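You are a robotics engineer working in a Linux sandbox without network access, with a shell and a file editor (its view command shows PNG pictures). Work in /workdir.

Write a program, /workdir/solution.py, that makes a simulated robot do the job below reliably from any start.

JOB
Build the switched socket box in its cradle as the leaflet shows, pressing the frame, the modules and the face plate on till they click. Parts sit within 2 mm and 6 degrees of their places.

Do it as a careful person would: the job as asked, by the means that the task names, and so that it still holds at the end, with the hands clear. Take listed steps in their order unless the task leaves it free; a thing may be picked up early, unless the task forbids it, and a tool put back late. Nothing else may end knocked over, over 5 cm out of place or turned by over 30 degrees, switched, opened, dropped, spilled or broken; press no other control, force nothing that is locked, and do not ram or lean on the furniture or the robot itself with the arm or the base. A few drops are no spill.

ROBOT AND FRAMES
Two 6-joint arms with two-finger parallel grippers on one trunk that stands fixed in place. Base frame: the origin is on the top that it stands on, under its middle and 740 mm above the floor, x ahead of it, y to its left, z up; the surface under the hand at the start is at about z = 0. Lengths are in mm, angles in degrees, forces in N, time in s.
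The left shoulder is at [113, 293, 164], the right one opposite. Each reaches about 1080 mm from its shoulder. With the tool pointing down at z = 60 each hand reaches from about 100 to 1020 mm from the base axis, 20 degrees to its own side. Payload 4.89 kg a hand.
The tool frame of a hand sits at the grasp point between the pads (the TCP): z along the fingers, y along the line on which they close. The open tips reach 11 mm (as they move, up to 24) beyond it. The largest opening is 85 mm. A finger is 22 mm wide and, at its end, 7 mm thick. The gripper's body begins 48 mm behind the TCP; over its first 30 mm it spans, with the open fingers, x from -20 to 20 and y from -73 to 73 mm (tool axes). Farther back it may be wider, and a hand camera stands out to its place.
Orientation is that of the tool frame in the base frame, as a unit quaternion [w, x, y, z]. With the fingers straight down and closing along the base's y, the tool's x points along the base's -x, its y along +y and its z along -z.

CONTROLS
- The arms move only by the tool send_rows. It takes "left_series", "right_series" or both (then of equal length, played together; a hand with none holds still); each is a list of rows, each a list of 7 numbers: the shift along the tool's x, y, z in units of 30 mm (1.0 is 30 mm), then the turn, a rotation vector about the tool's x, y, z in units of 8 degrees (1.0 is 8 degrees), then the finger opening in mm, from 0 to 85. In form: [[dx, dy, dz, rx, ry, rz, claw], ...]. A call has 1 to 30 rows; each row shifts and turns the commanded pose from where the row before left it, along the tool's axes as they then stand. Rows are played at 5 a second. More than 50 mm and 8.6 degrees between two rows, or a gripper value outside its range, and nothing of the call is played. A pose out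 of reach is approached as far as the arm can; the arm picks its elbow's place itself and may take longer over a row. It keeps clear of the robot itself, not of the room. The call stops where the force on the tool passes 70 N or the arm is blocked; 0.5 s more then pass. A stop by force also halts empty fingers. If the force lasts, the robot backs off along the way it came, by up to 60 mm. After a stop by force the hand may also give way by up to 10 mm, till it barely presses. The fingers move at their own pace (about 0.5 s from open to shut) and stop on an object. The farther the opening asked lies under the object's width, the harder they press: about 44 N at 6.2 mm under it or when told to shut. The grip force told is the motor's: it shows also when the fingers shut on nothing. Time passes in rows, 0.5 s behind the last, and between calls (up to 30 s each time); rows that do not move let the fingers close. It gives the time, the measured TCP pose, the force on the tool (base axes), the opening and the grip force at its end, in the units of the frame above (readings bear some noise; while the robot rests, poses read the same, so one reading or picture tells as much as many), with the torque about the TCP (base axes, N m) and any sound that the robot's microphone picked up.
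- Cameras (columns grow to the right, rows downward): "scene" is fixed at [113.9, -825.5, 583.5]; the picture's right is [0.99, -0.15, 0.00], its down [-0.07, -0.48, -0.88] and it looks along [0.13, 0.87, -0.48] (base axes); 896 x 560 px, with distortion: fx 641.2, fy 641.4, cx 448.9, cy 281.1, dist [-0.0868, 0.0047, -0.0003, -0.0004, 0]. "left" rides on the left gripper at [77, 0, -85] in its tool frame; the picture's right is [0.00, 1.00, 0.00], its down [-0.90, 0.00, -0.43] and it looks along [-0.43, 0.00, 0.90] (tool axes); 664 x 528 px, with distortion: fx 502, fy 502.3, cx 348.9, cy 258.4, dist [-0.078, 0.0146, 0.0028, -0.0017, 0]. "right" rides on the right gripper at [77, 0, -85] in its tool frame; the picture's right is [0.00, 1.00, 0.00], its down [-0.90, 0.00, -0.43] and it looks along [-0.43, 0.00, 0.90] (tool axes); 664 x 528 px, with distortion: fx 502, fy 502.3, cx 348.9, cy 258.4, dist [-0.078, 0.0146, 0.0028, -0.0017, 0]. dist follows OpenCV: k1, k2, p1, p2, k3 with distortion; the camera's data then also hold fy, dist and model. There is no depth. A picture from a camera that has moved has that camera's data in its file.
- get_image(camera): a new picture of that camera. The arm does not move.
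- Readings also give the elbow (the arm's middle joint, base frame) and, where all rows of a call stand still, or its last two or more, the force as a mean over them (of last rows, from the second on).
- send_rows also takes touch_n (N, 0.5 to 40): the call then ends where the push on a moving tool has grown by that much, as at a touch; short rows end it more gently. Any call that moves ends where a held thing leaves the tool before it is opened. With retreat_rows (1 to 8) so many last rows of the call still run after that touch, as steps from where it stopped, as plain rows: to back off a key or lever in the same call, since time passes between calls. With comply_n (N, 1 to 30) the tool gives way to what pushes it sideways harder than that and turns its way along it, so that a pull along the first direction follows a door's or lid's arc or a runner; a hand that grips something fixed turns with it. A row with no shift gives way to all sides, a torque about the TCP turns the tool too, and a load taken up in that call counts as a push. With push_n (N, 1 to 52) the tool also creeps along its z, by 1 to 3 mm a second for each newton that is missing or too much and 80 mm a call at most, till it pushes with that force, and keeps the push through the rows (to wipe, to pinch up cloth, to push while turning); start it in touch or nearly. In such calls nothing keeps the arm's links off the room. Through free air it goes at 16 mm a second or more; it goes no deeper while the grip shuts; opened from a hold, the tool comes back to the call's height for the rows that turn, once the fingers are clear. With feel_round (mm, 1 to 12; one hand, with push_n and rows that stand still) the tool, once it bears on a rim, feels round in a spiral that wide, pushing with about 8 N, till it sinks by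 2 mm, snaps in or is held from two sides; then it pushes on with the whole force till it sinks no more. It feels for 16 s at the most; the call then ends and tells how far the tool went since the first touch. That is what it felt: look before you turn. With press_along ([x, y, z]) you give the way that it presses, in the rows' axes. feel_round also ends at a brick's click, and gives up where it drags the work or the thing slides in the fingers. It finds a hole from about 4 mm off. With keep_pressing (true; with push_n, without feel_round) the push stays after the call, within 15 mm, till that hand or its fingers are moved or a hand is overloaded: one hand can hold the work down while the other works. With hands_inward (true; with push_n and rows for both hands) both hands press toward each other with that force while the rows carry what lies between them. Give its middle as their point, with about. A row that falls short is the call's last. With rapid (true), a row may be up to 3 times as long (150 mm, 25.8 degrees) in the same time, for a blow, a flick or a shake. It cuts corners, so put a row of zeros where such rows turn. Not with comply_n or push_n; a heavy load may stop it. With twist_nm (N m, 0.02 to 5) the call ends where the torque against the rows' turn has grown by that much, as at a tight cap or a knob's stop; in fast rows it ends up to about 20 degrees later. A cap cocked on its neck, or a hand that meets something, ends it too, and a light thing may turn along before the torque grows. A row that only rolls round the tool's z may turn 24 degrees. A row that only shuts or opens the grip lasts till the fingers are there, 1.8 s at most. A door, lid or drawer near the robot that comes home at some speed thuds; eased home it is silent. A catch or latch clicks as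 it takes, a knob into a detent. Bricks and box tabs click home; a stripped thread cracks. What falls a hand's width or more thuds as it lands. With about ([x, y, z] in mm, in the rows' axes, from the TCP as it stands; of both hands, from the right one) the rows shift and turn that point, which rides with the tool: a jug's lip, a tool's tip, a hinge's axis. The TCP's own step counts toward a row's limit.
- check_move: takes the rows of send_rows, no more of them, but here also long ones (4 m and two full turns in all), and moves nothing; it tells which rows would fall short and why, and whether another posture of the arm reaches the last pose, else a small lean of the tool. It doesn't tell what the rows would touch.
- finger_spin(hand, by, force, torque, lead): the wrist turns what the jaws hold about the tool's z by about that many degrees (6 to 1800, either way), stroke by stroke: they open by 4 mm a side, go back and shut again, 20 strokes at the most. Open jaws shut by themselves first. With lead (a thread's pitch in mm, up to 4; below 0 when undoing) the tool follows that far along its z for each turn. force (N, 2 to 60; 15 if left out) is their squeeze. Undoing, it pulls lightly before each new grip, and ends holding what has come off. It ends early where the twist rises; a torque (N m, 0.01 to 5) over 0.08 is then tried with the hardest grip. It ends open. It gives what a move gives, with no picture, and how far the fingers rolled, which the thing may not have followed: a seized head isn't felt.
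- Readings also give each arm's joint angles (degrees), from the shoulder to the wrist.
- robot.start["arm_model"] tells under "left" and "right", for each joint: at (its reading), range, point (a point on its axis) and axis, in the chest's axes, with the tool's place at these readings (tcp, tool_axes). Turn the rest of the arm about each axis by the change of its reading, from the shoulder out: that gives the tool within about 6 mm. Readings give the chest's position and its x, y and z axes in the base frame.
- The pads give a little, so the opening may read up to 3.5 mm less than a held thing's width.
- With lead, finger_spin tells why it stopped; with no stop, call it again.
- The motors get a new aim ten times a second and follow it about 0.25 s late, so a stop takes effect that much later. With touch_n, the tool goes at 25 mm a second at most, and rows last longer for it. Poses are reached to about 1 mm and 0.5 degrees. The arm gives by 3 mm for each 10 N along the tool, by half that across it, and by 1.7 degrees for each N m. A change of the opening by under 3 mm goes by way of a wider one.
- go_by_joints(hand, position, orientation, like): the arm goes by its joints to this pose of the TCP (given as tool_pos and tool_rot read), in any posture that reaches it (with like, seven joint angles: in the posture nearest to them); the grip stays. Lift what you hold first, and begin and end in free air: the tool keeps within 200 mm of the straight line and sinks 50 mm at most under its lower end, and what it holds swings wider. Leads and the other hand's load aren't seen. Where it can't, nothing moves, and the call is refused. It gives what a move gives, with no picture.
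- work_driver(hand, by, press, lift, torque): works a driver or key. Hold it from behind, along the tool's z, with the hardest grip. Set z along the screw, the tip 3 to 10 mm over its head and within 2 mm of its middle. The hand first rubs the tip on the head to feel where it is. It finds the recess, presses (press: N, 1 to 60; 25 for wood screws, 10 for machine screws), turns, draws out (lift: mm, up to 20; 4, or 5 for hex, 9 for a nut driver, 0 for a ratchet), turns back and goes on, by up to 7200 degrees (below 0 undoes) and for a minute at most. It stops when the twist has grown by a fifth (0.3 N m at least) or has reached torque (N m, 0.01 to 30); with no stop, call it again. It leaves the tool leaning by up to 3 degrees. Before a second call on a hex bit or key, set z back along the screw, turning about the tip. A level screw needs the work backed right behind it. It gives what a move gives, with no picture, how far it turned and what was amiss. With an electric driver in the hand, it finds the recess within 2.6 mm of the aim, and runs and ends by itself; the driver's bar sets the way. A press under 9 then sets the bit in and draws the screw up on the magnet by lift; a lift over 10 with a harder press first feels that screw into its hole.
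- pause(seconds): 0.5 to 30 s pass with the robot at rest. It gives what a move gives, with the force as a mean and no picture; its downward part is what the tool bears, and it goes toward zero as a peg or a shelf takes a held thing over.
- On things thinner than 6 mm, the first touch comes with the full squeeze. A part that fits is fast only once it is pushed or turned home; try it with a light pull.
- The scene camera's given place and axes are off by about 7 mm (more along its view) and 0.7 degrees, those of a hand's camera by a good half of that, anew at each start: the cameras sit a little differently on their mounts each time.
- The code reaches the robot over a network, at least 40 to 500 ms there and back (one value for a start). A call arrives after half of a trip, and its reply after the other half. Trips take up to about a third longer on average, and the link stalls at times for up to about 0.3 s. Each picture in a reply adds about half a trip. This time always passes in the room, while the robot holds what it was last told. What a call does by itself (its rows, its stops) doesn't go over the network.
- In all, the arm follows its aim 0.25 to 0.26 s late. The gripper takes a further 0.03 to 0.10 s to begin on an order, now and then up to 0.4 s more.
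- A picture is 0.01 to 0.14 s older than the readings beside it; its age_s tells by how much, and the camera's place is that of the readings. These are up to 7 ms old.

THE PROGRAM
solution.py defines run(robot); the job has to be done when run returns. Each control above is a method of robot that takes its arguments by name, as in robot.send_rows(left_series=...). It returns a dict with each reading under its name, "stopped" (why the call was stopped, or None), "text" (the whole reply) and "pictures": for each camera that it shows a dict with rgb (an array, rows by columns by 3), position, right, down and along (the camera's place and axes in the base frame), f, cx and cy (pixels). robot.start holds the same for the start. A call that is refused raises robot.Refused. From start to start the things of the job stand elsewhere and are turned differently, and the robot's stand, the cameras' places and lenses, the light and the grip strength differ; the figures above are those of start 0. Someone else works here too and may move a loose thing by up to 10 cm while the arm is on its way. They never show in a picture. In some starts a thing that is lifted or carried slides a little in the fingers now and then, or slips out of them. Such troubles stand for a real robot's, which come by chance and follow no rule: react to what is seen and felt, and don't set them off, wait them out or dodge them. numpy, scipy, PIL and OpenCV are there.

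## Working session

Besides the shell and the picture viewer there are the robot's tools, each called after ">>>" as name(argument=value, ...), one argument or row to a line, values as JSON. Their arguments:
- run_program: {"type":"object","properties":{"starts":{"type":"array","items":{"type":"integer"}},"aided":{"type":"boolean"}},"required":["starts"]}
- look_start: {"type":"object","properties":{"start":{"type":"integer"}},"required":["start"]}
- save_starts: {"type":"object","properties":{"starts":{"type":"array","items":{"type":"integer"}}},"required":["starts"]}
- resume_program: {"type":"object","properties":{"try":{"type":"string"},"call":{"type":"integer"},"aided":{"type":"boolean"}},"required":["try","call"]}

Start 0 reads:
clock: 0.0
left_tool_pos: [559.5, 482.6, 318.0]
left_tool_rot: [0.0, 0.0, 1.0, 0.0]
left_contact_force: [-0.6, 0.2, 0.3]
left_wrist_torque: [-0.03, -0.02, -0.02]
left_opening: 85.1
left_grasp_force: 0.1
left_joint angles: [-22.6, -0.8, 0.0, 95.0, 94.2, 90.0, -22.6]
left_elbow: [56.9, 410.8, 588.7]
right_tool_pos: [554.2, -87.0, 325.2]
right_tool_rot: [0.0, 0.0, 1.0, 0.0]
right_contact_force: [0.2, -0.3, -0.2]
right_wrist_torque: [0.01, 0.02, 0.01]
right_opening: 85.3
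right_grasp_force: 0.0
right_joint angles: [21.0, 12.1, 0.0, 79.7, 91.8, 90.0, 21.0]
right_elbow: [140.6, -381.8, 582.0]
chest position: [-0.0, 0.0, 164.1]
chest axes: [[1.0, 0.0, 0.0], [0.0, 1.0, 0.0], [0.0, 0.0, 1.0]]
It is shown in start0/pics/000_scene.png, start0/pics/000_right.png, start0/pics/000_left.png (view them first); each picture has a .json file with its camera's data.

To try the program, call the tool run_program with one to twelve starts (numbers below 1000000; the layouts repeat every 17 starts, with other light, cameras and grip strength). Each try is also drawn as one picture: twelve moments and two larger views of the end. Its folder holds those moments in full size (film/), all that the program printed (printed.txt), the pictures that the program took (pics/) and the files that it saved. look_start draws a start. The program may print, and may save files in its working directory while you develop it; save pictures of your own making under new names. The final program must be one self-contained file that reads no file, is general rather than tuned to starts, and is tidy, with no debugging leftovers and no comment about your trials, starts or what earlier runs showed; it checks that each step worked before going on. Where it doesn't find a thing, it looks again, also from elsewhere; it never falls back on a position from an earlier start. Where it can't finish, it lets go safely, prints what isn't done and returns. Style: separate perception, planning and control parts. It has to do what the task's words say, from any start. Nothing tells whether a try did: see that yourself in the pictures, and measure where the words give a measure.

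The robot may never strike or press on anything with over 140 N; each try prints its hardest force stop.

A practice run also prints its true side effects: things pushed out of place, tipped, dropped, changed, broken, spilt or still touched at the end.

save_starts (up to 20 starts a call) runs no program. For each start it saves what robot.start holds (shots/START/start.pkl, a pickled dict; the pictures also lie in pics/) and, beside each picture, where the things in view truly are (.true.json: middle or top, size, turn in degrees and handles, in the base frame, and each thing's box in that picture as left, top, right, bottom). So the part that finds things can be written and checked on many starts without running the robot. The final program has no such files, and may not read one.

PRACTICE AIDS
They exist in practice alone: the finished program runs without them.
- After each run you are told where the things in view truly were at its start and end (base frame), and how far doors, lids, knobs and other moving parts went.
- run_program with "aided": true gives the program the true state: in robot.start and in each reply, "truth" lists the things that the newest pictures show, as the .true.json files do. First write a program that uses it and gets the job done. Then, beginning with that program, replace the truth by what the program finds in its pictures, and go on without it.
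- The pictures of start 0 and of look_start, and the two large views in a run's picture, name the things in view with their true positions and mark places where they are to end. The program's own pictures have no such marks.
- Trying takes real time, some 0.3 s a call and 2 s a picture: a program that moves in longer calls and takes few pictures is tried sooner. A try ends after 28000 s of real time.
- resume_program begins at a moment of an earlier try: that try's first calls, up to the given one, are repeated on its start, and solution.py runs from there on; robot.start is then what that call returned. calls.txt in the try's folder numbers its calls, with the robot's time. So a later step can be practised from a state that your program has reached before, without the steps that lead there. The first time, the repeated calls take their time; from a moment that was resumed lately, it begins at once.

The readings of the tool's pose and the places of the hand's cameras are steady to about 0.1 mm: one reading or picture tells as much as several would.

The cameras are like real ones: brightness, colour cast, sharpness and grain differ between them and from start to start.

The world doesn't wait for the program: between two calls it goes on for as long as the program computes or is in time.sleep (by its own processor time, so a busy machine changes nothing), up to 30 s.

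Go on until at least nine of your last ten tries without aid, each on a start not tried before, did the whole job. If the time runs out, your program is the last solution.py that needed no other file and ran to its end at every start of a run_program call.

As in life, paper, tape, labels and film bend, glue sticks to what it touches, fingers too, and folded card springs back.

```bash
cd /workdir; ls -laR . | head -50; cat start0/pics/*.json; nproc; free -g; python3 -c "import cv2, numpy, scipy; print(cv2.__version__, numpy.__version__, scipy.__version__)"; pip list 2>/dev/null
```

```text
.:
total 16
drwxr-xr-x  4 agent agent 4096 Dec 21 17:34 .
drwxr-xr-x 22 root  root  4096 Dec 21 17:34 ..
drwxr-xr-x  2 agent agent 4096 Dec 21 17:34 pics
drwxr-xr-x  3 agent agent 4096 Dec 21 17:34 start0

./pics:
total 8
drwxr-xr-x 2 agent agent 4096 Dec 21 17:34 .
drwxr-xr-x 4 agent agent 4096 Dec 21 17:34 ..

./start0:
total 12
drwxr-xr-x 3 agent agent 4096 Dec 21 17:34 .
drwxr-xr-x 4 agent agent 4096 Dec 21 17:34 ..
drwxr-xr-x 2 agent agent 4096 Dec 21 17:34 pics

./start0/pics:
total 1420
drwxr-xr-x 2 agent agent   4096 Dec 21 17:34 .
drwxr-xr-x 3 agent agent   4096 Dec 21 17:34 ..
-rw-r--r-- 1 agent agent    270 Jan  1  1970 000_left.json
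-rw-r--r-- 1 agent agent 361341 Jan  1  1970 000_left.png
-rw-r--r-- 1 agent agent    269 Jan  1  1970 000_right.json
-rw-r--r-- 1 agent agent 422570 Jan  1  1970 000_right.png
-rw-r--r-- 1 agent agent    275 Jan  1  1970 000_scene.json
-rw-r--r-- 1 agent agent 641626 Jan  1  1970 000_scene.png
{"position": [481.0, 482.2, 402.1], "right": [0.0013, 1.0, -0.0017], "down": [0.903, -0.0004, 0.4298], "along": [0.4298, -0.0021, -0.903], "f": 502.0, "cx": 348.9, "cy": 258.4, "fy": 502.3, "dist": [-0.078, 0.0146, 0.0028, -0.0017, 0], "model": "radial", "age_s": 0.122}{"position": [476.8, -87.7, 411.0], "right": [0.0014, 1.0, -0.0016], "down": [0.903, -0.0005, 0.4297], "along": [0.4297, -0.002, -0.903], "f": 502.0, "cx": 348.9, "cy": 258.4, "fy": 502.3, "dist": [-0.078, 0.0146, 0.0028, -0.0017, 0], "model": "radial", "age_s": 0.109}{"position": [113.9, -825.5, 583.5], "right": [0.9884, -0.1518, 0.0], "down": [-0.0733, -0.4774, -0.8756], "along": [0.133, 0.8655, -0.4829], "f": 641.2, "cx": 448.9, "cy": 281.1, "fy": 641.4, "dist": [-0.0868, 0.0047, -0.0003, -0.0004, 0], "model": "radial", "age_s": 0.134}2
               total        used        free      shared  buff/cache   available
Mem:               3           0           3           0           0           3
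Swap:              0           0           0
4.12.0 2.3.5 1.16.1
```

View /workdir/start0/pics/000_scene.png

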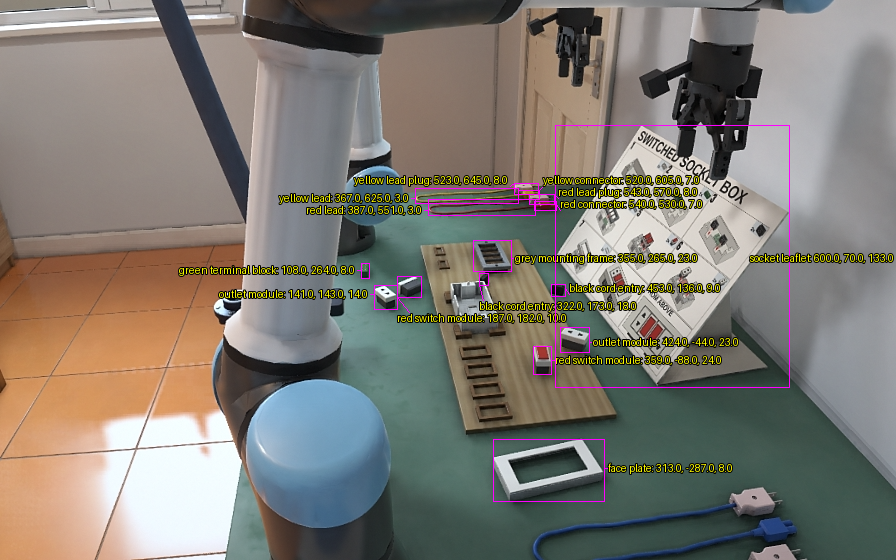

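View /workdir/start0/pics/000_right.png

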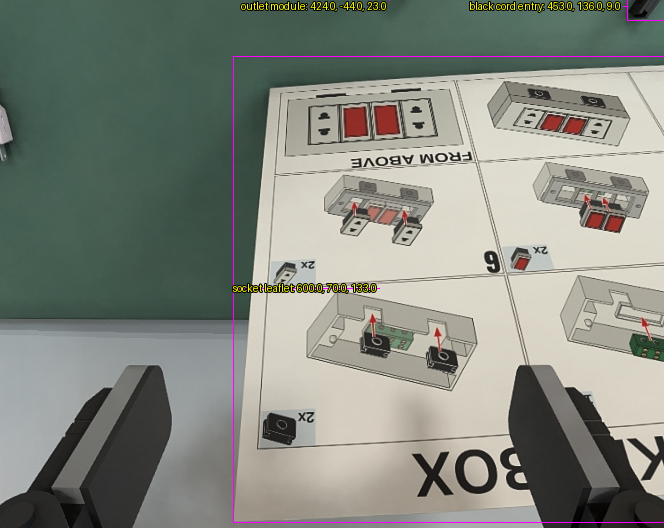

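View /workdir/start0/pics/000_left.png

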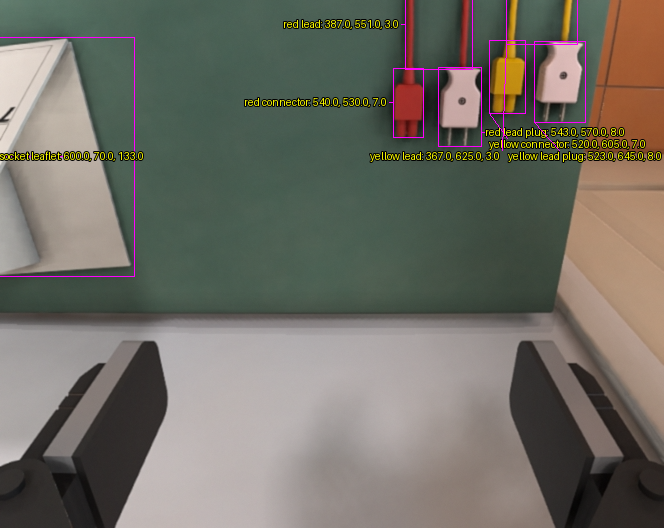

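>>> save_starts(
  starts=[0,1,2,3,4,5,6,7,8,9,10,11,12,13,14,15,16],
)

```text
shots/0: start.pkl, pics/000_scene.true.json, pics/000_right.true.json, pics/000_left.true.json
shots/1: start.pkl, pics/000_scene.true.json, pics/000_right.true.json, pics/000_left.true.json
shots/2: start.pkl, pics/000_scene.true.json, pics/000_right.true.json, pics/000_left.true.json
shots/3: start.pkl, pics/000_scene.true.json, pics/000_right.true.json, pics/000_left.true.json
shots/4: start.pkl, pics/000_scene.true.json, pics/000_right.true.json, pics/000_left.true.json
shots/5: start.pkl, pics/000_scene.true.json, pics/000_right.true.json, pics/000_left.true.json
shots/6: start.pkl, pics/000_scene.true.json, pics/000_right.true.json, pics/000_left.true.json
shots/7: start.pkl, pics/000_scene.true.json, pics/000_right.true.json, pics/000_left.true.json
shots/8: start.pkl, pics/000_scene.true.json, pics/000_right.true.json, pics/000_left.true.json
shots/9: start.pkl, pics/000_scene.true.json, pics/000_right.true.json, pics/000_left.true.json
shots/10: start.pkl, pics/000_scene.true.json, pics/000_right.true.json, pics/000_left.true.json
shots/11: start.pkl, pics/000_scene.true.json, pics/000_right.true.json, pics/000_left.true.json
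shots/12: start.pkl, pics/000_scene.true.json, pics/000_right.true.json, pics/000_left.true.json
shots/13: start.pkl, pics/000_scene.true.json, pics/000_right.true.json, pics/000_left.true.json
shots/14: start.pkl, pics/000_scene.true.json, pics/000_right.true.json, pics/000_left.true.json
shots/15: start.pkl, pics/000_scene.true.json, pics/000_right.true.json, pics/000_left.true.json
shots/16: start.pkl, pics/000_scene.true.json, pics/000_right.true.json, pics/000_left.true.json
```

```bash
cd /workdir; cat shots/0/pics/000_scene.true.json; echo; python3 -c "
import pickle
s=pickle.load(open('shots/0/start.pkl','rb'))
for k,v in s.items():
    if k=='pictures':
        for c,p in v.items(): print(c,{a:(b if a!='rgb' else b.shape) for a,b in p.items()})
    else: print(k,v)
"; ls shots/0/pics
```

```text
{"time_s": 0.0, "things": [{"name": "green terminal block", "centre": [108.0, 264.0, 8.0], "size": [34.0, 14.0, 15.0], "yaw": -95.0, "tilt": 0, "foot_top_z": [0.0, 15.0], "box": [361, 263, 369, 278]}, {"name": "black cord entry", "centre": [322.0, 173.0, 18.0], "size": [22.0, 9.0, 18.0], "yaw": -129.0, "tilt": 0, "foot_top_z": [9.0, 27.0], "box": [479, 273, 488, 285]}, {"name": "black cord entry", "centre": [453.0, 136.0, 9.0], "size": [22.0, 9.0, 18.0], "yaw": -30.0, "tilt": 0, "foot_top_z": [0.0, 18.0], "box": [551, 284, 565, 296]}, {"name": "grey mounting frame", "centre": [355.0, 265.0, 23.0], "size": [113.0, 53.0, 7.0], "yaw": -90.0, "tilt": 0, "foot_top_z": [19.0, 26.0], "box": [473, 240, 511, 271]}, {"name": "outlet module", "centre": [141.0, 143.0, 14.0], "size": [21.0, 40.0, 27.0], "yaw": -153.0, "tilt": 0, "foot_top_z": [0.0, 27.0], "box": [374, 285, 397, 309]}, {"name": "red switch module", "centre": [359.0, -88.0, 24.0], "size": [21.0, 40.0, 30.0], "yaw": -9.0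, "tilt": 0, "foot_top_z": [9.0, 39.0], "box": [533, 346, 551, 374]}, {"name": "red switch module", "centre": [187.0, 182.0, 10.0], "size": [21.0, 40.0, 30.0], "yaw": -56.0, "tilt": 84, "foot_top_z": [-2.0, 23.0], "box": [397, 276, 421, 297]}, {"name": "outlet module", "centre": [424.0, -44.0, 23.0], "size": [21.0, 40.0, 27.0], "yaw": 52.0, "tilt": 0, "foot_top_z": [9.0, 36.0], "box": [560, 327, 589, 352]}, {"name": "face plate", "centre": [313.0, -287.0, 8.0], "size": [120.0, 60.0, 15.0], "yaw": 7.0, "tilt": 0, "foot_top_z": [0.0, 15.0], "box": [493, 439, 604, 501]}, {"name": "socket leaflet", "centre": [600.0, 70.0, 133.0], "size": [420.0, 193.0, 265.0], "yaw": -86.0, "tilt": 0, "foot_top_z": [0.0, 265.0], "box": [555, 125, 789, 387]}, {"name": "red connector", "centre": [540.0, 530.0, 7.0], "size": [13.0, 21.0, 52.0], "yaw": -179.0, "tilt": 90, "foot_top_z": [0.0, 13.0], "box": [534, 201, 556, 210]}, {"name": "red lead plug", "centre": [543.0, 570.0, 8.0], "size": [16.0, 28.0, 58.0], "yaw": -178.0, "tilt": 90, "foot_top_z": [0.0, 16.0], "box": [529, 194, 554, 204]}, {"name": "yellow connector", "centre": [520.0, 605.0, 7.0], "size": [13.0, 21.0, 52.0], "yaw": 172.0, "tilt": 90, "foot_top_z": [0.0, 13.0], "box": [518, 190, 539, 199]}, {"name": "yellow lead plug", "centre": [523.0, 645.0, 8.0], "size": [16.0, 28.0, 58.0], "yaw": 180.0, "tilt": 90, "foot_top_z": [0.0, 16.0], "box": [514, 183, 538, 194]}, {"name": "red lead", "centre": [387.0, 551.0, 3.0], "corners": [[272.0, 567.0, 2.0], [275.0, 536.0, 2.0], [515.0, 530.0, 7.0], [515.0, 570.0, 8.0]], "top_z": 8.0, "box": [428, 199, 535, 215]}, {"name": "yellow lead", "centre": [367.0, 625.0, 3.0], "corners": [[247.0, 638.0, 2.0], [248.0, 613.0, 2.0], [495.0, 605.0, 7.0], [495.0, 645.0, 8.0]], "top_z": 8.0, "box": [415, 188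, 518, 203]}]}
stopped None
text clock: 0.0
left_tool_pos: [559.5, 482.6, 318.0]
left_tool_rot: [0.0, 0.0, 1.0, 0.0]
left_contact_force: [-0.6, 0.2, 0.3]
left_wrist_torque: [-0.03, -0.02, -0.02]
left_opening: 85.1
left_grasp_force: 0.1
left_joint angles: [-22.6, -0.8, 0.0, 95.0, 94.2, 90.0, -22.6]
left_elbow: [56.9, 410.8, 588.7]
right_tool_pos: [554.2, -87.0, 325.2]
right_tool_rot: [0.0, 0.0, 1.0, 0.0]
right_contact_force: [0.2, -0.3, -0.2]
right_wrist_torque: [0.01, 0.02, 0.01]
right_opening: 85.3
right_grasp_force: 0.0
right_joint angles: [21.0, 12.1, 0.0, 79.7, 91.8, 90.0, 21.0]
right_elbow: [140.6, -381.8, 582.0]
chest position: [-0.0, 0.0, 164.1]
chest axes: [[1.0, 0.0, 0.0], [0.0, 1.0, 0.0], [0.0, 0.0, 1.0]]
clock 0.0
left_tool_pos [559.5, 482.6, 318.0]
left_tool_rot [0.0, 0.0, 1.0, 0.0]
left_contact_force [-0.6, 0.2, 0.3]
left_wrist_torque [-0.03, -0.02, -0.02]
left_opening 85.1
left_grasp_force 0.1
left_joint angles [-22.6, -0.8, 0.0, 95.0, 94.2, 90.0, -22.6]
left_elbow [56.9, 410.8, 588.7]
right_tool_pos [554.2, -87.0, 325.2]
right_tool_rot [0.0, 0.0, 1.0, 0.0]
right_contact_force [0.2, -0.3, -0.2]
right_wrist_torque [0.01, 0.02, 0.01]
right_opening 85.3
right_grasp_force 0.0
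right_joint angles [21.0, 12.1, 0.0, 79.7, 91.8, 90.0, 21.0]
right_elbow [140.6, -381.8, 582.0]
chest position [-0.0, 0.0, 164.1]
chest axes [[1.0, 0.0, 0.0], [0.0, 1.0, 0.0], [0.0, 0.0, 1.0]]
scene {'position': array([ 113.9, -825.5,  583.5]), 'right': array([ 0.9884, -0.1518,  0.    ]), 'down': array([-0.0733, -0.4774, -0.8756]), 'along': array([ 0.133 ,  0.8655, -0.4829]), 'f': 641.2, 'cx': 448.9, 'cy': 281.1, 'fy': 641.4, 'dist': array([-0.0868,  0.0047, -0.0003, -0.0004,  0.    ]), 'model': 'radial', 'age_s': 0.134, 'rgb': (560, 896, 3)}
right {'position': array([476.8, -87.7, 411. ]), 'right': array([ 0.0014,  1.    , -0.0016]), 'down': array([ 9.030e-01, -5.000e-04,  4.297e-01]), 'along': array([ 0.4297, -0.002 , -0.903 ]), 'f': 502.0, 'cx': 348.9, 'cy': 258.4, 'fy': 502.3, 'dist': array([-0.078 ,  0.0146,  0.0028, -0.0017,  0.    ]), 'model': 'radial', 'age_s': 0.109, 'rgb': (528, 664, 3)}
left {'position': array([481. , 482.2, 402.1]), 'right': array([ 0.0013,  1.    , -0.0017]), 'down': array([ 9.030e-01, -4.000e-04,  4.298e-01]), 'along': array([ 0.4298, -0.0021, -0.903 ]), 'f': 502.0, 'cx': 348.9, 'cy': 258.4, 'fy': 502.3, 'dist': array([-0.078 ,  0.0146,  0.0028, -0.0017,  0.    ]), 'model': 'radial', 'age_s': 0.122, 'rgb': (528, 664, 3)}
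arm_model {'left': {'at': [-22.58, -0.79, 0.0, 95.03, 94.25, 90.0, -22.58], 'range': [[-170.0, 170.0], [-95.0, 112.0], [0.0, 0.0], [2.0, 164.0], [-66.0, 273.0], [-170.0, 170.0], [-175.0, 175.0]], 'point': [[60.0, 420.0, 0.0], [113.0, 292.6, 0.0], [113.0, 292.6, 0.0], [57.3, 411.3, 425.0], [418.2, 561.4, 396.0], [467.0, 444.1, 396.0], [559.4, 482.5, 296.0]], 'axis': [[0.0, 0.0, -1.0], [-0.384, 0.9233, 0.0], [0.0, 0.0, 0.0], [-0.384, 0.9233, 0.0], [0.384, -0.9233, 0.0], [0.9233, 0.384, 0.0], [0.0, 0.0, 1.0]], 'slides': [False, False, False, False, False, False, False], 'tcp': [559.4, 482.5, 153.9], 'tool_axes': [[-1.0, 0.0, 0.0], [0.0, 1.0, 0.0], [0.0, 0.0, -1.0]]}, 'right': {'at': [20.96, 12.06, 0.0, 79.73, 91.8, 90.01, 20.96], 'range': [[-170.0, 170.0], [-95.0, 112.0], [0.0, 0.0], [2.0, 164.0], [-66.0, 273.0], [-170.0, 170.0], [-175.0, 175.0]], 'point': [[60.0, -420.0, 0.0], [10.6, -291.1, 0.0], [10.6, -291.1, 0.0], [140.4, -381.7, 415.7], [506.3, -241.5, 403.5], [460.8, -122.9, 403.5], [554.3, -87.2, 303.5]], 'axis': [[0.0, 0.0, 1.0], [-0.3578, 0.9338, 0.0], [0.0, 0.0, 0.0], [-0.3578, 0.9338, 0.0], [0.3578, -0.9338, 0.0], [-0.9338, -0.3578, -0.0004], [0.0004, 0.0, -1.0]], 'slides': [False, False, False, False, False, False, False], 'tcp': [554.3, -87.1, 161.5], 'tool_axes': [[-1.0, -0.0001, -0.0004], [-0.0001, 1.0, 0.0], [0.0004, 0.0, -1.0]]}}
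000_left.json
000_left.png
000_left.true.json
000_right.json
000_right.png
000_right.true.json
000_scene.json
000_scene.png
000_scene.true.json
```

```bash
cd /workdir; python3 -c "
import json,pickle
for i in range(17):
    s=pickle.load(open(f'shots/{i}/start.pkl','rb'))
    print('---',i, s['left_tool_pos'], s['right_tool_pos'], s['chest position'], s['pictures']['scene']['position'])
    seen=set()
    for c in ['scene','left','right']:
      for t in json.load(open(f'shots/{i}/pics/000_{c}.true.json'))['things']:
        k=(t['name'],tuple(t['centre']))
        if k in seen or 'lead' in t['name'] or 'connector' in t['name']: continue
        seen.add(k)
        print('  ',t['name'],t['centre'],t.get('size'),t.get('yaw'),t.get('tilt'),t.get('foot_top_z'))
"
python3 -c "
from PIL import Image
for k in range(3):
    W=Image.new('RGB',(896*2,560*3))
    for j in range(6):
        i=k*6+j
        if i>16: break
        W.paste(Image.open(f'shots/{i}/pics/000_scene.png'),((j%2)*896,(j//2)*560))
    W.save(f'/tmp/m{k}.png')
"
```

```text
--- 0 [559.5, 482.6, 318.0] [554.2, -87.0, 325.2] [-0.0, 0.0, 164.1] [ 113.9 -825.5  583.5]
   green terminal block [108.0, 264.0, 8.0] [34.0, 14.0, 15.0] -95.0 0 [0.0, 15.0]
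   black cord entry [322.0, 173.0, 18.0] [22.0, 9.0, 18.0] -129.0 0 [9.0, 27.0]
   black cord entry [453.0, 136.0, 9.0] [22.0, 9.0, 18.0] -30.0 0 [0.0, 18.0]
   grey mounting frame [355.0, 265.0, 23.0] [113.0, 53.0, 7.0] -90.0 0 [19.0, 26.0]
   outlet module [141.0, 143.0, 14.0] [21.0, 40.0, 27.0] -153.0 0 [0.0, 27.0]
   red switch module [359.0, -88.0, 24.0] [21.0, 40.0, 30.0] -9.0 0 [9.0, 39.0]
   red switch module [187.0, 182.0, 10.0] [21.0, 40.0, 30.0] -56.0 84 [-2.0, 23.0]
   outlet module [424.0, -44.0, 23.0] [21.0, 40.0, 27.0] 52.0 0 [9.0, 36.0]
   face plate [313.0, -287.0, 8.0] [120.0, 60.0, 15.0] 7.0 0 [0.0, 15.0]
   socket leaflet [600.0, 70.0, 133.0] [420.0, 193.0, 265.0] -86.0 0 [0.0, 265.0]
--- 1 [548.6, 226.6, 339.0] [638.2, -271.9, 267.5] [-0.2, 0.0, 164.0] [-344.  1295.1 1029.1]
   green terminal block [281.0, 332.0, 8.0] [34.0, 14.0, 15.0] -19.0 180 [0.0, 15.0]
   black cord entry [289.0, -41.0, 18.0] [22.0, 9.0, 18.0] -141.0 0 [9.0, 27.0]
   grey mounting frame [305.0, 215.0, 23.0] [113.0, 53.0, 7.0] -90.0 0 [19.0, 26.0]
   outlet module [379.0, 73.0, 23.0] [21.0, 40.0, 27.0] 68.0 0 [9.0, 36.0]
   red switch module [384.0, -294.0, 15.0] [21.0, 40.0, 30.0] 93.0 0 [0.0, 30.0]
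   red switch module [194.0, -322.0, 15.0] [21.0, 40.0, 30.0] -151.0 0 [0.0, 30.0]
   outlet module [368.0, -36.0, 23.0] [21.0, 40.0, 27.0] -177.0 0 [9.0, 36.0]
   face plate [343.0, -173.0, 17.0] [120.0, 60.0, 15.0] -68.0 0 [9.0, 24.0]
   socket leaflet [537.0, -38.0, 133.0] [420.0, 193.0, 265.0] -90.0 0 [0.0, 265.0]
--- 2 [538.6, 157.0, 255.4] [559.8, -298.6, 286.9] [-0.1, 0.0, 164.0] [  93.3 -105.1 1041.4]
   green terminal block [365.0, 289.0, 8.0] [34.0, 14.0, 15.0] 4.0 0 [0.0, 15.0]
   black cord entry [368.0, -154.0, 18.0] [22.0, 9.0, 18.0] -170.0 0 [9.0, 27.0]
   black cord entry [189.0, 169.0, 9.0] [22.0, 9.0, 18.0] -126.0 0 [0.0, 18.0]
   grey mounting frame [355.0, 165.0, 23.0] [113.0, 53.0, 7.0] -90.0 0 [19.0, 26.0]
   outlet module [141.0, -261.0, 14.0] [21.0, 40.0, 27.0] 39.0 0 [0.0, 27.0]
   red switch module [263.0, -399.0, 15.0] [21.0, 40.0, 30.0] -63.0 0 [0.0, 30.0]
   red switch module [195.0, 37.0, 15.0] [21.0, 40.0, 30.0] 8.0 0 [0.0, 30.0]
   outlet module [410.0, -72.0, 23.0] [21.0, 40.0, 27.0] 23.0 0 [9.0, 36.0]
   face plate [355.0, -287.0, 17.0] [120.0, 60.0, 15.0] -90.0 0 [9.0, 24.0]
   socket leaflet [606.0, 36.0, 133.0] [420.0, 193.0, 265.0] -86.0 0 [0.0, 265.0]
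   socket work board [330.0, -25.0, 10.0] [560.0, 210.0, 19.0] -90.0 0 [0.0, 19.0]
--- 3 [471.4, -54.4, 252.4] [382.2, -477.1, 282.9] [0.0, -0.0, 163.8] [  76.1 -247.4 1018.4]
   green terminal block [191.0, -159.0, 8.0] [34.0, 14.0, 15.0] 47.0 0 [0.0, 15.0]
   black cord entry [359.0, -37.0, 18.0] [22.0, 9.0, 18.0] -82.0 0 [9.0, 27.0]
   black cord entry [191.0, 94.0, 9.0] [22.0, 9.0, 18.0] -73.0 0 [0.0, 18.0]
   grey mounting frame [355.0, 115.0, 23.0] [113.0, 53.0, 7.0] -90.0 0 [19.0, 26.0]
   red switch module [423.0, -50.0, 24.0] [21.0, 40.0, 30.0] 121.0 0 [9.0, 39.0]
   red switch module [325.0, -169.0, 24.0] [21.0, 40.0, 30.0] -163.0 0 [9.0, 39.0]
   outlet module [432.0, -161.0, 23.0] [21.0, 40.0, 27.0] 48.0 0 [9.0, 36.0]
   face plate [415.0, -262.0, 17.0] [120.0, 60.0, 15.0] 92.0 0 [9.0, 24.0]
   socket leaflet [595.0, -42.0, 133.0] [420.0, 193.0, 265.0] -89.0 0 [0.0, 265.0]
   socket work board [330.0, -75.0, 10.0] [560.0, 210.0, 19.0] -90.0 0 [0.0, 19.0]
   socket back shell [285.0, -75.0, 27.0] [120.0, 60.0, 36.0] -90.0 0 [9.0, 46.0]
--- 4 [539.9, 152.6, 299.7] [520.6, -313.8, 336.8] [0.1, 0.2, 164.0] [-91.1  18.2 840.9]
   green terminal block [131.0, -157.0, 8.0] [34.0, 14.0, 15.0] -93.0 0 [0.0, 15.0]
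   black cord entry [307.0, 348.0, 9.0] [22.0, 9.0, 18.0] 134.0 0 [0.0, 18.0]
   black cord entry [187.0, -45.0, 9.0] [22.0, 9.0, 18.0] -67.0 0 [0.0, 18.0]
   grey mounting frame [355.0, 215.0, 23.0] [113.0, 53.0, 7.0] -90.0 0 [19.0, 26.0]
   outlet module [119.0, 90.0, 14.0] [21.0, 40.0, 27.0] 27.0 0 [0.0, 27.0]
   red switch module [468.0, 52.0, 10.0] [21.0, 40.0, 30.0] -52.0 84 [-2.0, 23.0]
   red switch module [426.0, 9.0, 24.0] [21.0, 40.0, 30.0] 178.0 0 [9.0, 39.0]
   outlet module [360.0, 55.0, 23.0] [21.0, 40.0, 27.0] -74.0 0 [9.0, 36.0]
   face plate [383.0, -136.0, 17.0] [120.0, 60.0, 15.0] 45.0 0 [9.0, 24.0]
   socket leaflet [605.0, 7.0, 133.0] [420.0, 193.0, 265.0] -90.0 0 [0.0, 265.0]
   socket work board [330.0, 25.0, 10.0] [560.0, 210.0, 19.0] -90.0 0 [0.0, 19.0]
   socket back shell [285.0, 25.0, 27.0] [120.0, 60.0, 36.0] -90.0 0 [9.0, 46.0]
--- 5 [521.8, 206.0, 305.9] [533.3, -174.5, 326.5] [-0.0, -0.0, 164.0] [-124.1  143.7 1310.3]
   green terminal block [344.0, 123.0, 17.0] [34.0, 14.0, 15.0] 76.0 0 [9.0, 24.0]
   black cord entry [393.0, 9.0, 18.0] [22.0, 9.0, 18.0] -67.0 0 [9.0, 27.0]
   black cord entry [164.0, 76.0, 9.0] [22.0, 9.0, 18.0] 119.0 0 [0.0, 18.0]
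   grey mounting frame [355.0, 265.0, 23.0] [113.0, 53.0, 7.0] -90.0 0 [19.0, 26.0]
   outlet module [206.0, -114.0, 14.0] [21.0, 40.0, 27.0] 45.0 0 [0.0, 27.0]
   red switch module [332.0, -110.0, 24.0] [21.0, 40.0, 30.0] -19.0 0 [9.0, 39.0]
   red switch module [394.0, 149.0, 24.0] [21.0, 40.0, 30.0] -173.0 0 [9.0, 39.0]
   outlet module [145.0, -73.0, 14.0] [21.0, 40.0, 27.0] -11.0 0 [0.0, 27.0]
   face plate [211.0, -297.0, 8.0] [120.0, 60.0, 15.0] -123.0 0 [0.0, 15.0]
   socket leaflet [602.0, 17.0, 133.0] [420.0, 193.0, 265.0] -89.0 0 [0.0, 265.0]
   socket work board [330.0, 75.0, 10.0] [560.0, 210.0, 19.0] -90.0 0 [0.0, 19.0]
   socket back shell [285.0, 75.0, 27.0] [120.0, 60.0, 36.0] -90.0 0 [9.0, 46.0]
--- 6 [388.5, 2.2, 355.6] [385.3, -460.8, 345.5] [-0.1, -0.1, 164.0] [ 51.6 290.1 842.6]
   green terminal block [412.0, 64.0, 17.0] [34.0, 14.0, 15.0] -35.0 0 [9.0, 24.0]
   black cord entry [389.0, -225.0, 18.0] [22.0, 9.0, 18.0] 46.0 0 [9.0, 27.0]
   black cord entry [337.0, -205.0, 18.0] [22.0, 9.0, 18.0] 179.0 0 [9.0, 27.0]
   grey mounting frame [355.0, 65.0, 23.0] [113.0, 53.0, 7.0] -90.0 0 [19.0, 26.0]
   outlet module [278.0, 22.0, 23.0] [21.0, 40.0, 27.0] 17.0 0 [9.0, 36.0]
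   red switch module [466.0, -234.0, 10.0] [21.0, 40.0, 30.0] 159.0 84 [-2.0, 23.0]
   outlet module [202.0, -307.0, 14.0] [21.0, 40.0, 27.0] -87.0 0 [0.0, 27.0]
   face plate [380.0, -419.0, 15.0] [120.0, 60.0, 15.0] 73.0 7 [0.0, 30.0]
   socket leaflet [593.0, -59.0, 133.0] [420.0, 193.0, 265.0] -92.0 0 [0.0, 265.0]
   socket back shell [285.0, -125.0, 27.0] [120.0, 60.0, 36.0] -90.0 0 [9.0, 46.0]
   socket work board [330.0, -125.0, 10.0] [560.0, 210.0, 19.0] -90.0 0 [0.0, 19.0]
--- 7 [501.0, 252.4, 258.0] [532.5, -176.6, 349.0] [-0.1, 0.0, 164.0] [  93.1  -66.9 1033.5]
   green terminal block [207.0, 17.0, 8.0] [34.0, 14.0, 15.0] -79.0 0 [0.0, 15.0]
   black cord entry [126.0, 213.0, 9.0] [22.0, 9.0, 18.0] 101.0 0 [0.0, 18.0]
   black cord entry [152.0, 172.0, 9.0] [22.0, 9.0, 18.0] -133.0 0 [0.0, 18.0]
   grey mounting frame [355.0, 265.0, 23.0] [113.0, 53.0, 7.0] -90.0 0 [19.0, 26.0]
   outlet module [425.0, -134.0, 23.0] [21.0, 40.0, 27.0] -179.0 0 [9.0, 36.0]
   red switch module [304.0, -201.0, 24.0] [21.0, 40.0, 30.0] 166.0 0 [9.0, 39.0]
   red switch module [431.0, -25.0, 24.0] [21.0, 40.0, 30.0] 179.0 0 [9.0, 39.0]
   outlet module [132.0, -103.0, 14.0] [21.0, 40.0, 27.0] 139.0 0 [0.0, 27.0]
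   face plate [410.0, 66.0, 17.0] [120.0, 60.0, 15.0] -34.0 0 [9.0, 24.0]
   socket leaflet [609.0, 86.0, 133.0] [420.0, 193.0, 265.0] -92.0 0 [0.0, 265.0]
   socket work board [330.0, 75.0, 10.0] [560.0, 210.0, 19.0] -90.0 0 [0.0, 19.0]
   socket back shell [285.0, 75.0, 27.0] [120.0, 60.0, 36.0] -90.0 0 [9.0, 46.0]
--- 8 [558.8, 51.2, 324.3] [639.0, -450.1, 306.7] [-0.1, -0.0, 164.0] [  8.6 690.3 542.3]
   green terminal block [449.0, 60.0, 8.0] [34.0, 14.0, 15.0] -92.0 0 [0.0, 15.0]
   black cord entry [196.0, 171.0, 9.0] [22.0, 9.0, 18.0] 12.0 0 [0.0, 18.0]
   black cord entry [226.0, -56.0, 18.0] [22.0, 9.0, 18.0] 25.0 0 [9.0, 27.0]
   grey mounting frame [355.0, 165.0, 23.0] [113.0, 53.0, 7.0] -90.0 0 [19.0, 26.0]
   outlet module [465.0, -6.0, 14.0] [21.0, 40.0, 27.0] -97.0 0 [0.0, 27.0]
   red switch module [393.0, 26.0, 24.0] [21.0, 40.0, 30.0] 134.0 0 [9.0, 39.0]
   red switch module [348.0, -343.0, 15.0] [21.0, 40.0, 30.0] -135.0 0 [0.0, 30.0]
   outlet module [422.0, -240.0, 23.0] [21.0, 40.0, 27.0] -150.0 0 [9.0, 36.0]
   face plate [420.0, -139.0, 17.0] [120.0, 60.0, 15.0] -16.0 0 [9.0, 24.0]
   socket leaflet [618.0, -4.0, 133.0] [420.0, 193.0, 265.0] -90.0 0 [0.0, 265.0]
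--- 9 [551.1, 104.4, 250.9] [517.6, -394.3, 338.9] [0.0, 0.1, 164.3] [  86.3 -223.4 1057.8]
   green terminal block [202.0, -134.0, 8.0] [34.0, 14.0, 15.0] 159.0 0 [0.0, 15.0]
   black cord entry [407.0, 49.0, 18.0] [22.0, 9.0, 18.0] 15.0 0 [9.0, 27.0]
   black cord entry [332.0, 287.0, 9.0] [22.0, 9.0, 18.0] 133.0 0 [0.0, 18.0]
   grey mounting frame [355.0, 165.0, 23.0] [113.0, 53.0, 7.0] -90.0 0 [19.0, 26.0]
   outlet module [192.0, 185.0, 10.0] [21.0, 40.0, 27.0] 136.0 84 [-2.0, 22.0]
   red switch module [345.0, -341.0, 15.0] [21.0, 40.0, 30.0] -175.0 0 [0.0, 30.0]
   red switch module [240.0, -338.0, 15.0] [21.0, 40.0, 30.0] -31.0 0 [0.0, 30.0]
   outlet module [189.0, -274.0, 14.0] [21.0, 40.0, 27.0] 161.0 0 [0.0, 27.0]
   face plate [400.0, -241.0, 17.0] [120.0, 60.0, 15.0] -152.0 0 [9.0, 24.0]
   socket leaflet [605.0, 37.0, 133.0] [420.0, 193.0, 265.0] -88.0 0 [0.0, 265.0]
   socket work board [330.0, -25.0, 10.0] [560.0, 210.0, 19.0] -90.0 0 [0.0, 19.0]
   socket back shell [285.0, -25.0, 27.0] [120.0, 60.0, 36.0] -90.0 0 [9.0, 46.0]
--- 10 [518.8, 213.6, 259.1] [521.4, -206.9, 297.0] [0.2, 0.1, 164.1] [-103.  -134.6 1041.4]
   green terminal block [354.0, 94.0, 7.0] [34.0, 14.0, 15.0] -110.0 90 [0.0, 14.0]
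   black cord entry [21.0, -112.0, 9.0] [22.0, 9.0, 18.0] 152.0 0 [0.0, 18.0]
   grey mounting frame [255.0, 165.0, 23.0] [113.0, 53.0, 7.0] -90.0 0 [19.0, 26.0]
   outlet module [0.0, -220.0, 14.0] [21.0, 40.0, 27.0] 94.0 0 [0.0, 27.0]
   red switch module [131.0, 94.0, 24.0] [21.0, 40.0, 30.0] -161.0 0 [9.0, 39.0]
   red switch module [296.0, 19.0, 24.0] [21.0, 40.0, 30.0] 170.0 0 [9.0, 39.0]
   outlet module [327.0, -162.0, 23.0] [21.0, 40.0, 27.0] 89.0 0 [9.0, 36.0]
   face plate [299.0, -243.0, 17.0] [120.0, 60.0, 15.0] 28.0 0 [9.0, 24.0]
   socket leaflet [511.0, -18.0, 133.0] [420.0, 193.0, 265.0] -91.0 0 [0.0, 265.0]
--- 11 [555.3, 80.7, 327.1] [590.2, -420.5, 291.8] [0.1, -0.0, 163.8] [  83.1 -848.9  684. ]
   green terminal block [394.0, 13.0, 13.0] [34.0, 14.0, 15.0] -130.0 25 [-1.0, 27.0]
   black cord entry [320.0, 20.0, 18.0] [22.0, 9.0, 18.0] 109.0 0 [9.0, 27.0]
   grey mounting frame [305.0, 215.0, 23.0] [113.0, 53.0, 7.0] -90.0 0 [19.0, 26.0]
   red switch module [373.0, 79.0, 24.0] [21.0, 40.0, 30.0] -103.0 0 [9.0, 39.0]
   red switch module [270.0, -275.0, 15.0] [21.0, 40.0, 30.0] 91.0 0 [0.0, 30.0]
   outlet module [300.0, 91.0, 23.0] [21.0, 40.0, 27.0] -14.0 0 [9.0, 36.0]
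   face plate [337.0, -131.0, 17.0] [120.0, 60.0, 15.0] 78.0 0 [9.0, 24.0]
   socket leaflet [552.0, -40.0, 133.0] [420.0, 193.0, 265.0] -86.0 0 [0.0, 265.0]
--- 12 [620.0, 131.2, 280.0] [488.1, -276.1, 316.0] [0.1, 0.1, 164.1] [   4.8 -758.5  697.8]
   black cord entry [363.0, 46.0, 18.0] [22.0, 9.0, 18.0] 94.0 0 [9.0, 27.0]
   black cord entry [292.0, 193.0, 18.0] [22.0, 9.0, 18.0] -11.0 0 [9.0, 27.0]
   grey mounting frame [305.0, 115.0, 23.0] [113.0, 53.0, 7.0] -90.0 0 [19.0, 26.0]
   outlet module [225.0, 19.0, 23.0] [21.0, 40.0, 27.0] -142.0 0 [9.0, 36.0]
   red switch module [142.0, -241.0, 10.0] [21.0, 40.0, 30.0] 179.0 84 [-2.0, 23.0]
   red switch module [312.0, -97.0, 24.0] [21.0, 40.0, 30.0] 119.0 0 [9.0, 39.0]
   outlet module [419.0, -64.0, 10.0] [21.0, 40.0, 27.0] 25.0 84 [-2.0, 22.0]
   face plate [290.0, -322.0, 17.0] [120.0, 60.0, 15.0] 93.0 0 [9.0, 24.0]
   socket leaflet [555.0, -83.0, 133.0] [420.0, 193.0, 265.0] -94.0 0 [0.0, 265.0]
   socket work board [280.0, -75.0, 10.0] [560.0, 210.0, 19.0] -90.0 0 [0.0, 19.0]
   socket back shell [235.0, -75.0, 27.0] [120.0, 60.0, 36.0] -90.0 0 [9.0, 46.0]
--- 13 [384.1, -58.2, 328.8] [514.3, -596.4, 268.6] [0.1, -0.0, 164.0] [-110.4  661.7  508.8]
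   green terminal block [369.0, 4.0, 17.0] [34.0, 14.0, 15.0] -103.0 0 [9.0, 24.0]
   black cord entry [306.0, 235.0, 9.0] [22.0, 9.0, 18.0] -17.0 0 [0.0, 18.0]
   black cord entry [184.0, -53.0, 9.0] [22.0, 9.0, 18.0] 153.0 0 [0.0, 18.0]
   grey mounting frame [355.0, 115.0, 23.0] [113.0, 53.0, 7.0] -90.0 0 [19.0, 26.0]
   outlet module [430.0, -296.0, 23.0] [21.0, 40.0, 27.0] 123.0 0 [9.0, 36.0]
   red switch module [318.0, -393.0, 15.0] [21.0, 40.0, 30.0] 134.0 0 [0.0, 30.0]
   face plate [393.0, -153.0, 17.0] [120.0, 60.0, 15.0] 102.0 0 [9.0, 24.0]
--- 14 [474.7, -2.6, 283.1] [458.6, -390.8, 319.0] [0.1, 0.1, 164.1] [ -13.5  -66.  1065.5]
   green terminal block [324.0, -218.0, 17.0] [34.0, 14.0, 15.0] -11.0 0 [9.0, 24.0]
   black cord entry [193.0, 250.0, 9.0] [22.0, 9.0, 18.0] -139.0 0 [0.0, 18.0]
   black cord entry [205.0, 336.0, 9.0] [22.0, 9.0, 18.0] -7.0 0 [0.0, 18.0]
   grey mounting frame [355.0, 165.0, 23.0] [113.0, 53.0, 7.0] -90.0 0 [19.0, 26.0]
   outlet module [206.0, -320.0, 14.0] [21.0, 40.0, 27.0] 138.0 0 [0.0, 27.0]
   red switch module [197.0, -190.0, 15.0] [21.0, 40.0, 30.0] -134.0 0 [0.0, 30.0]
   red switch module [374.0, -153.0, 24.0] [21.0, 40.0, 30.0] -88.0 0 [9.0, 39.0]
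   outlet module [313.0, -293.0, 23.0] [21.0, 40.0, 27.0] 132.0 0 [9.0, 36.0]
   face plate [386.0, -298.0, 17.0] [120.0, 60.0, 15.0] 90.0 0 [9.0, 24.0]
   socket leaflet [607.0, -66.0, 133.0] [420.0, 193.0, 265.0] -94.0 0 [0.0, 265.0]
   socket work board [330.0, -25.0, 10.0] [560.0, 210.0, 19.0] -90.0 0 [0.0, 19.0]
   socket back shell [285.0, -25.0, 27.0] [120.0, 60.0, 36.0] -90.0 0 [9.0, 46.0]
--- 15 [568.3, 366.2, 296.8] [464.0, -100.3, 356.2] [-0.0, -0.1, 164.0] [-197.4  903.5  949.7]
   green terminal block [247.0, 226.0, 17.0] [34.0, 14.0, 15.0] -179.0 0 [9.0, 24.0]
   black cord entry [376.0, 164.0, 18.0] [22.0, 9.0, 18.0] -28.0 0 [9.0, 27.0]
   grey mounting frame [305.0, 215.0, 23.0] [113.0, 53.0, 7.0] -90.0 0 [19.0, 26.0]
   outlet module [400.0, 41.0, 18.0] [21.0, 40.0, 27.0] -104.0 19 [-2.0, 38.0]
   red switch module [75.0, -127.0, 15.0] [21.0, 40.0, 30.0] 47.0 0 [0.0, 30.0]
   red switch module [311.0, 55.0, 24.0] [21.0, 40.0, 30.0] 95.0 0 [9.0, 39.0]
   outlet module [228.0, -367.0, 14.0] [21.0, 40.0, 27.0] 60.0 0 [0.0, 27.0]
   face plate [374.0, -63.0, 17.0] [120.0, 60.0, 15.0] -112.0 0 [9.0, 24.0]
   socket leaflet [564.0, 143.0, 133.0] [420.0, 193.0, 265.0] -89.0 0 [0.0, 265.0]
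   socket work board [280.0, 25.0, 10.0] [560.0, 210.0, 19.0] -90.0 0 [0.0, 19.0]
   socket back shell [235.0, 25.0, 27.0] [120.0, 60.0, 36.0] -90.0 0 [9.0, 46.0]
--- 16 [465.6, -92.4, 306.0] [442.7, -641.4, 349.5] [0.0, -0.1, 164.0] [ 81.  581.2 656.7]
   green terminal block [137.0, -214.0, 8.0] [34.0, 14.0, 15.0] -160.0 0 [0.0, 15.0]
   black cord entry [282.0, 154.0, 18.0] [22.0, 9.0, 18.0] 158.0 0 [9.0, 27.0]
   black cord entry [139.0, -130.0, 9.0] [22.0, 9.0, 18.0] -4.0 0 [0.0, 18.0]
   grey mounting frame [305.0, 65.0, 23.0] [113.0, 53.0, 7.0] -90.0 0 [19.0, 26.0]
   outlet module [372.0, -220.0, 23.0] [21.0, 40.0, 27.0] -65.0 0 [9.0, 36.0]
   red switch module [329.0, -46.0, 24.0] [21.0, 40.0, 30.0] -26.0 0 [9.0, 39.0]
   red switch module [339.0, -141.0, 24.0] [21.0, 40.0, 30.0] -112.0 0 [9.0, 39.0]
   outlet module [404.0, -142.0, 14.0] [21.0, 40.0, 27.0] -151.0 0 [0.0, 27.0]
   face plate [346.0, -408.0, 16.0] [120.0, 60.0, 15.0] -59.0 7 [0.0, 32.0]
   socket leaflet [564.0, -126.0, 133.0] [420.0, 193.0, 265.0] -91.0 0 [0.0, 265.0]
   socket work board [280.0, -125.0, 10.0] [560.0, 210.0, 19.0] -90.0 0 [0.0, 19.0]
```

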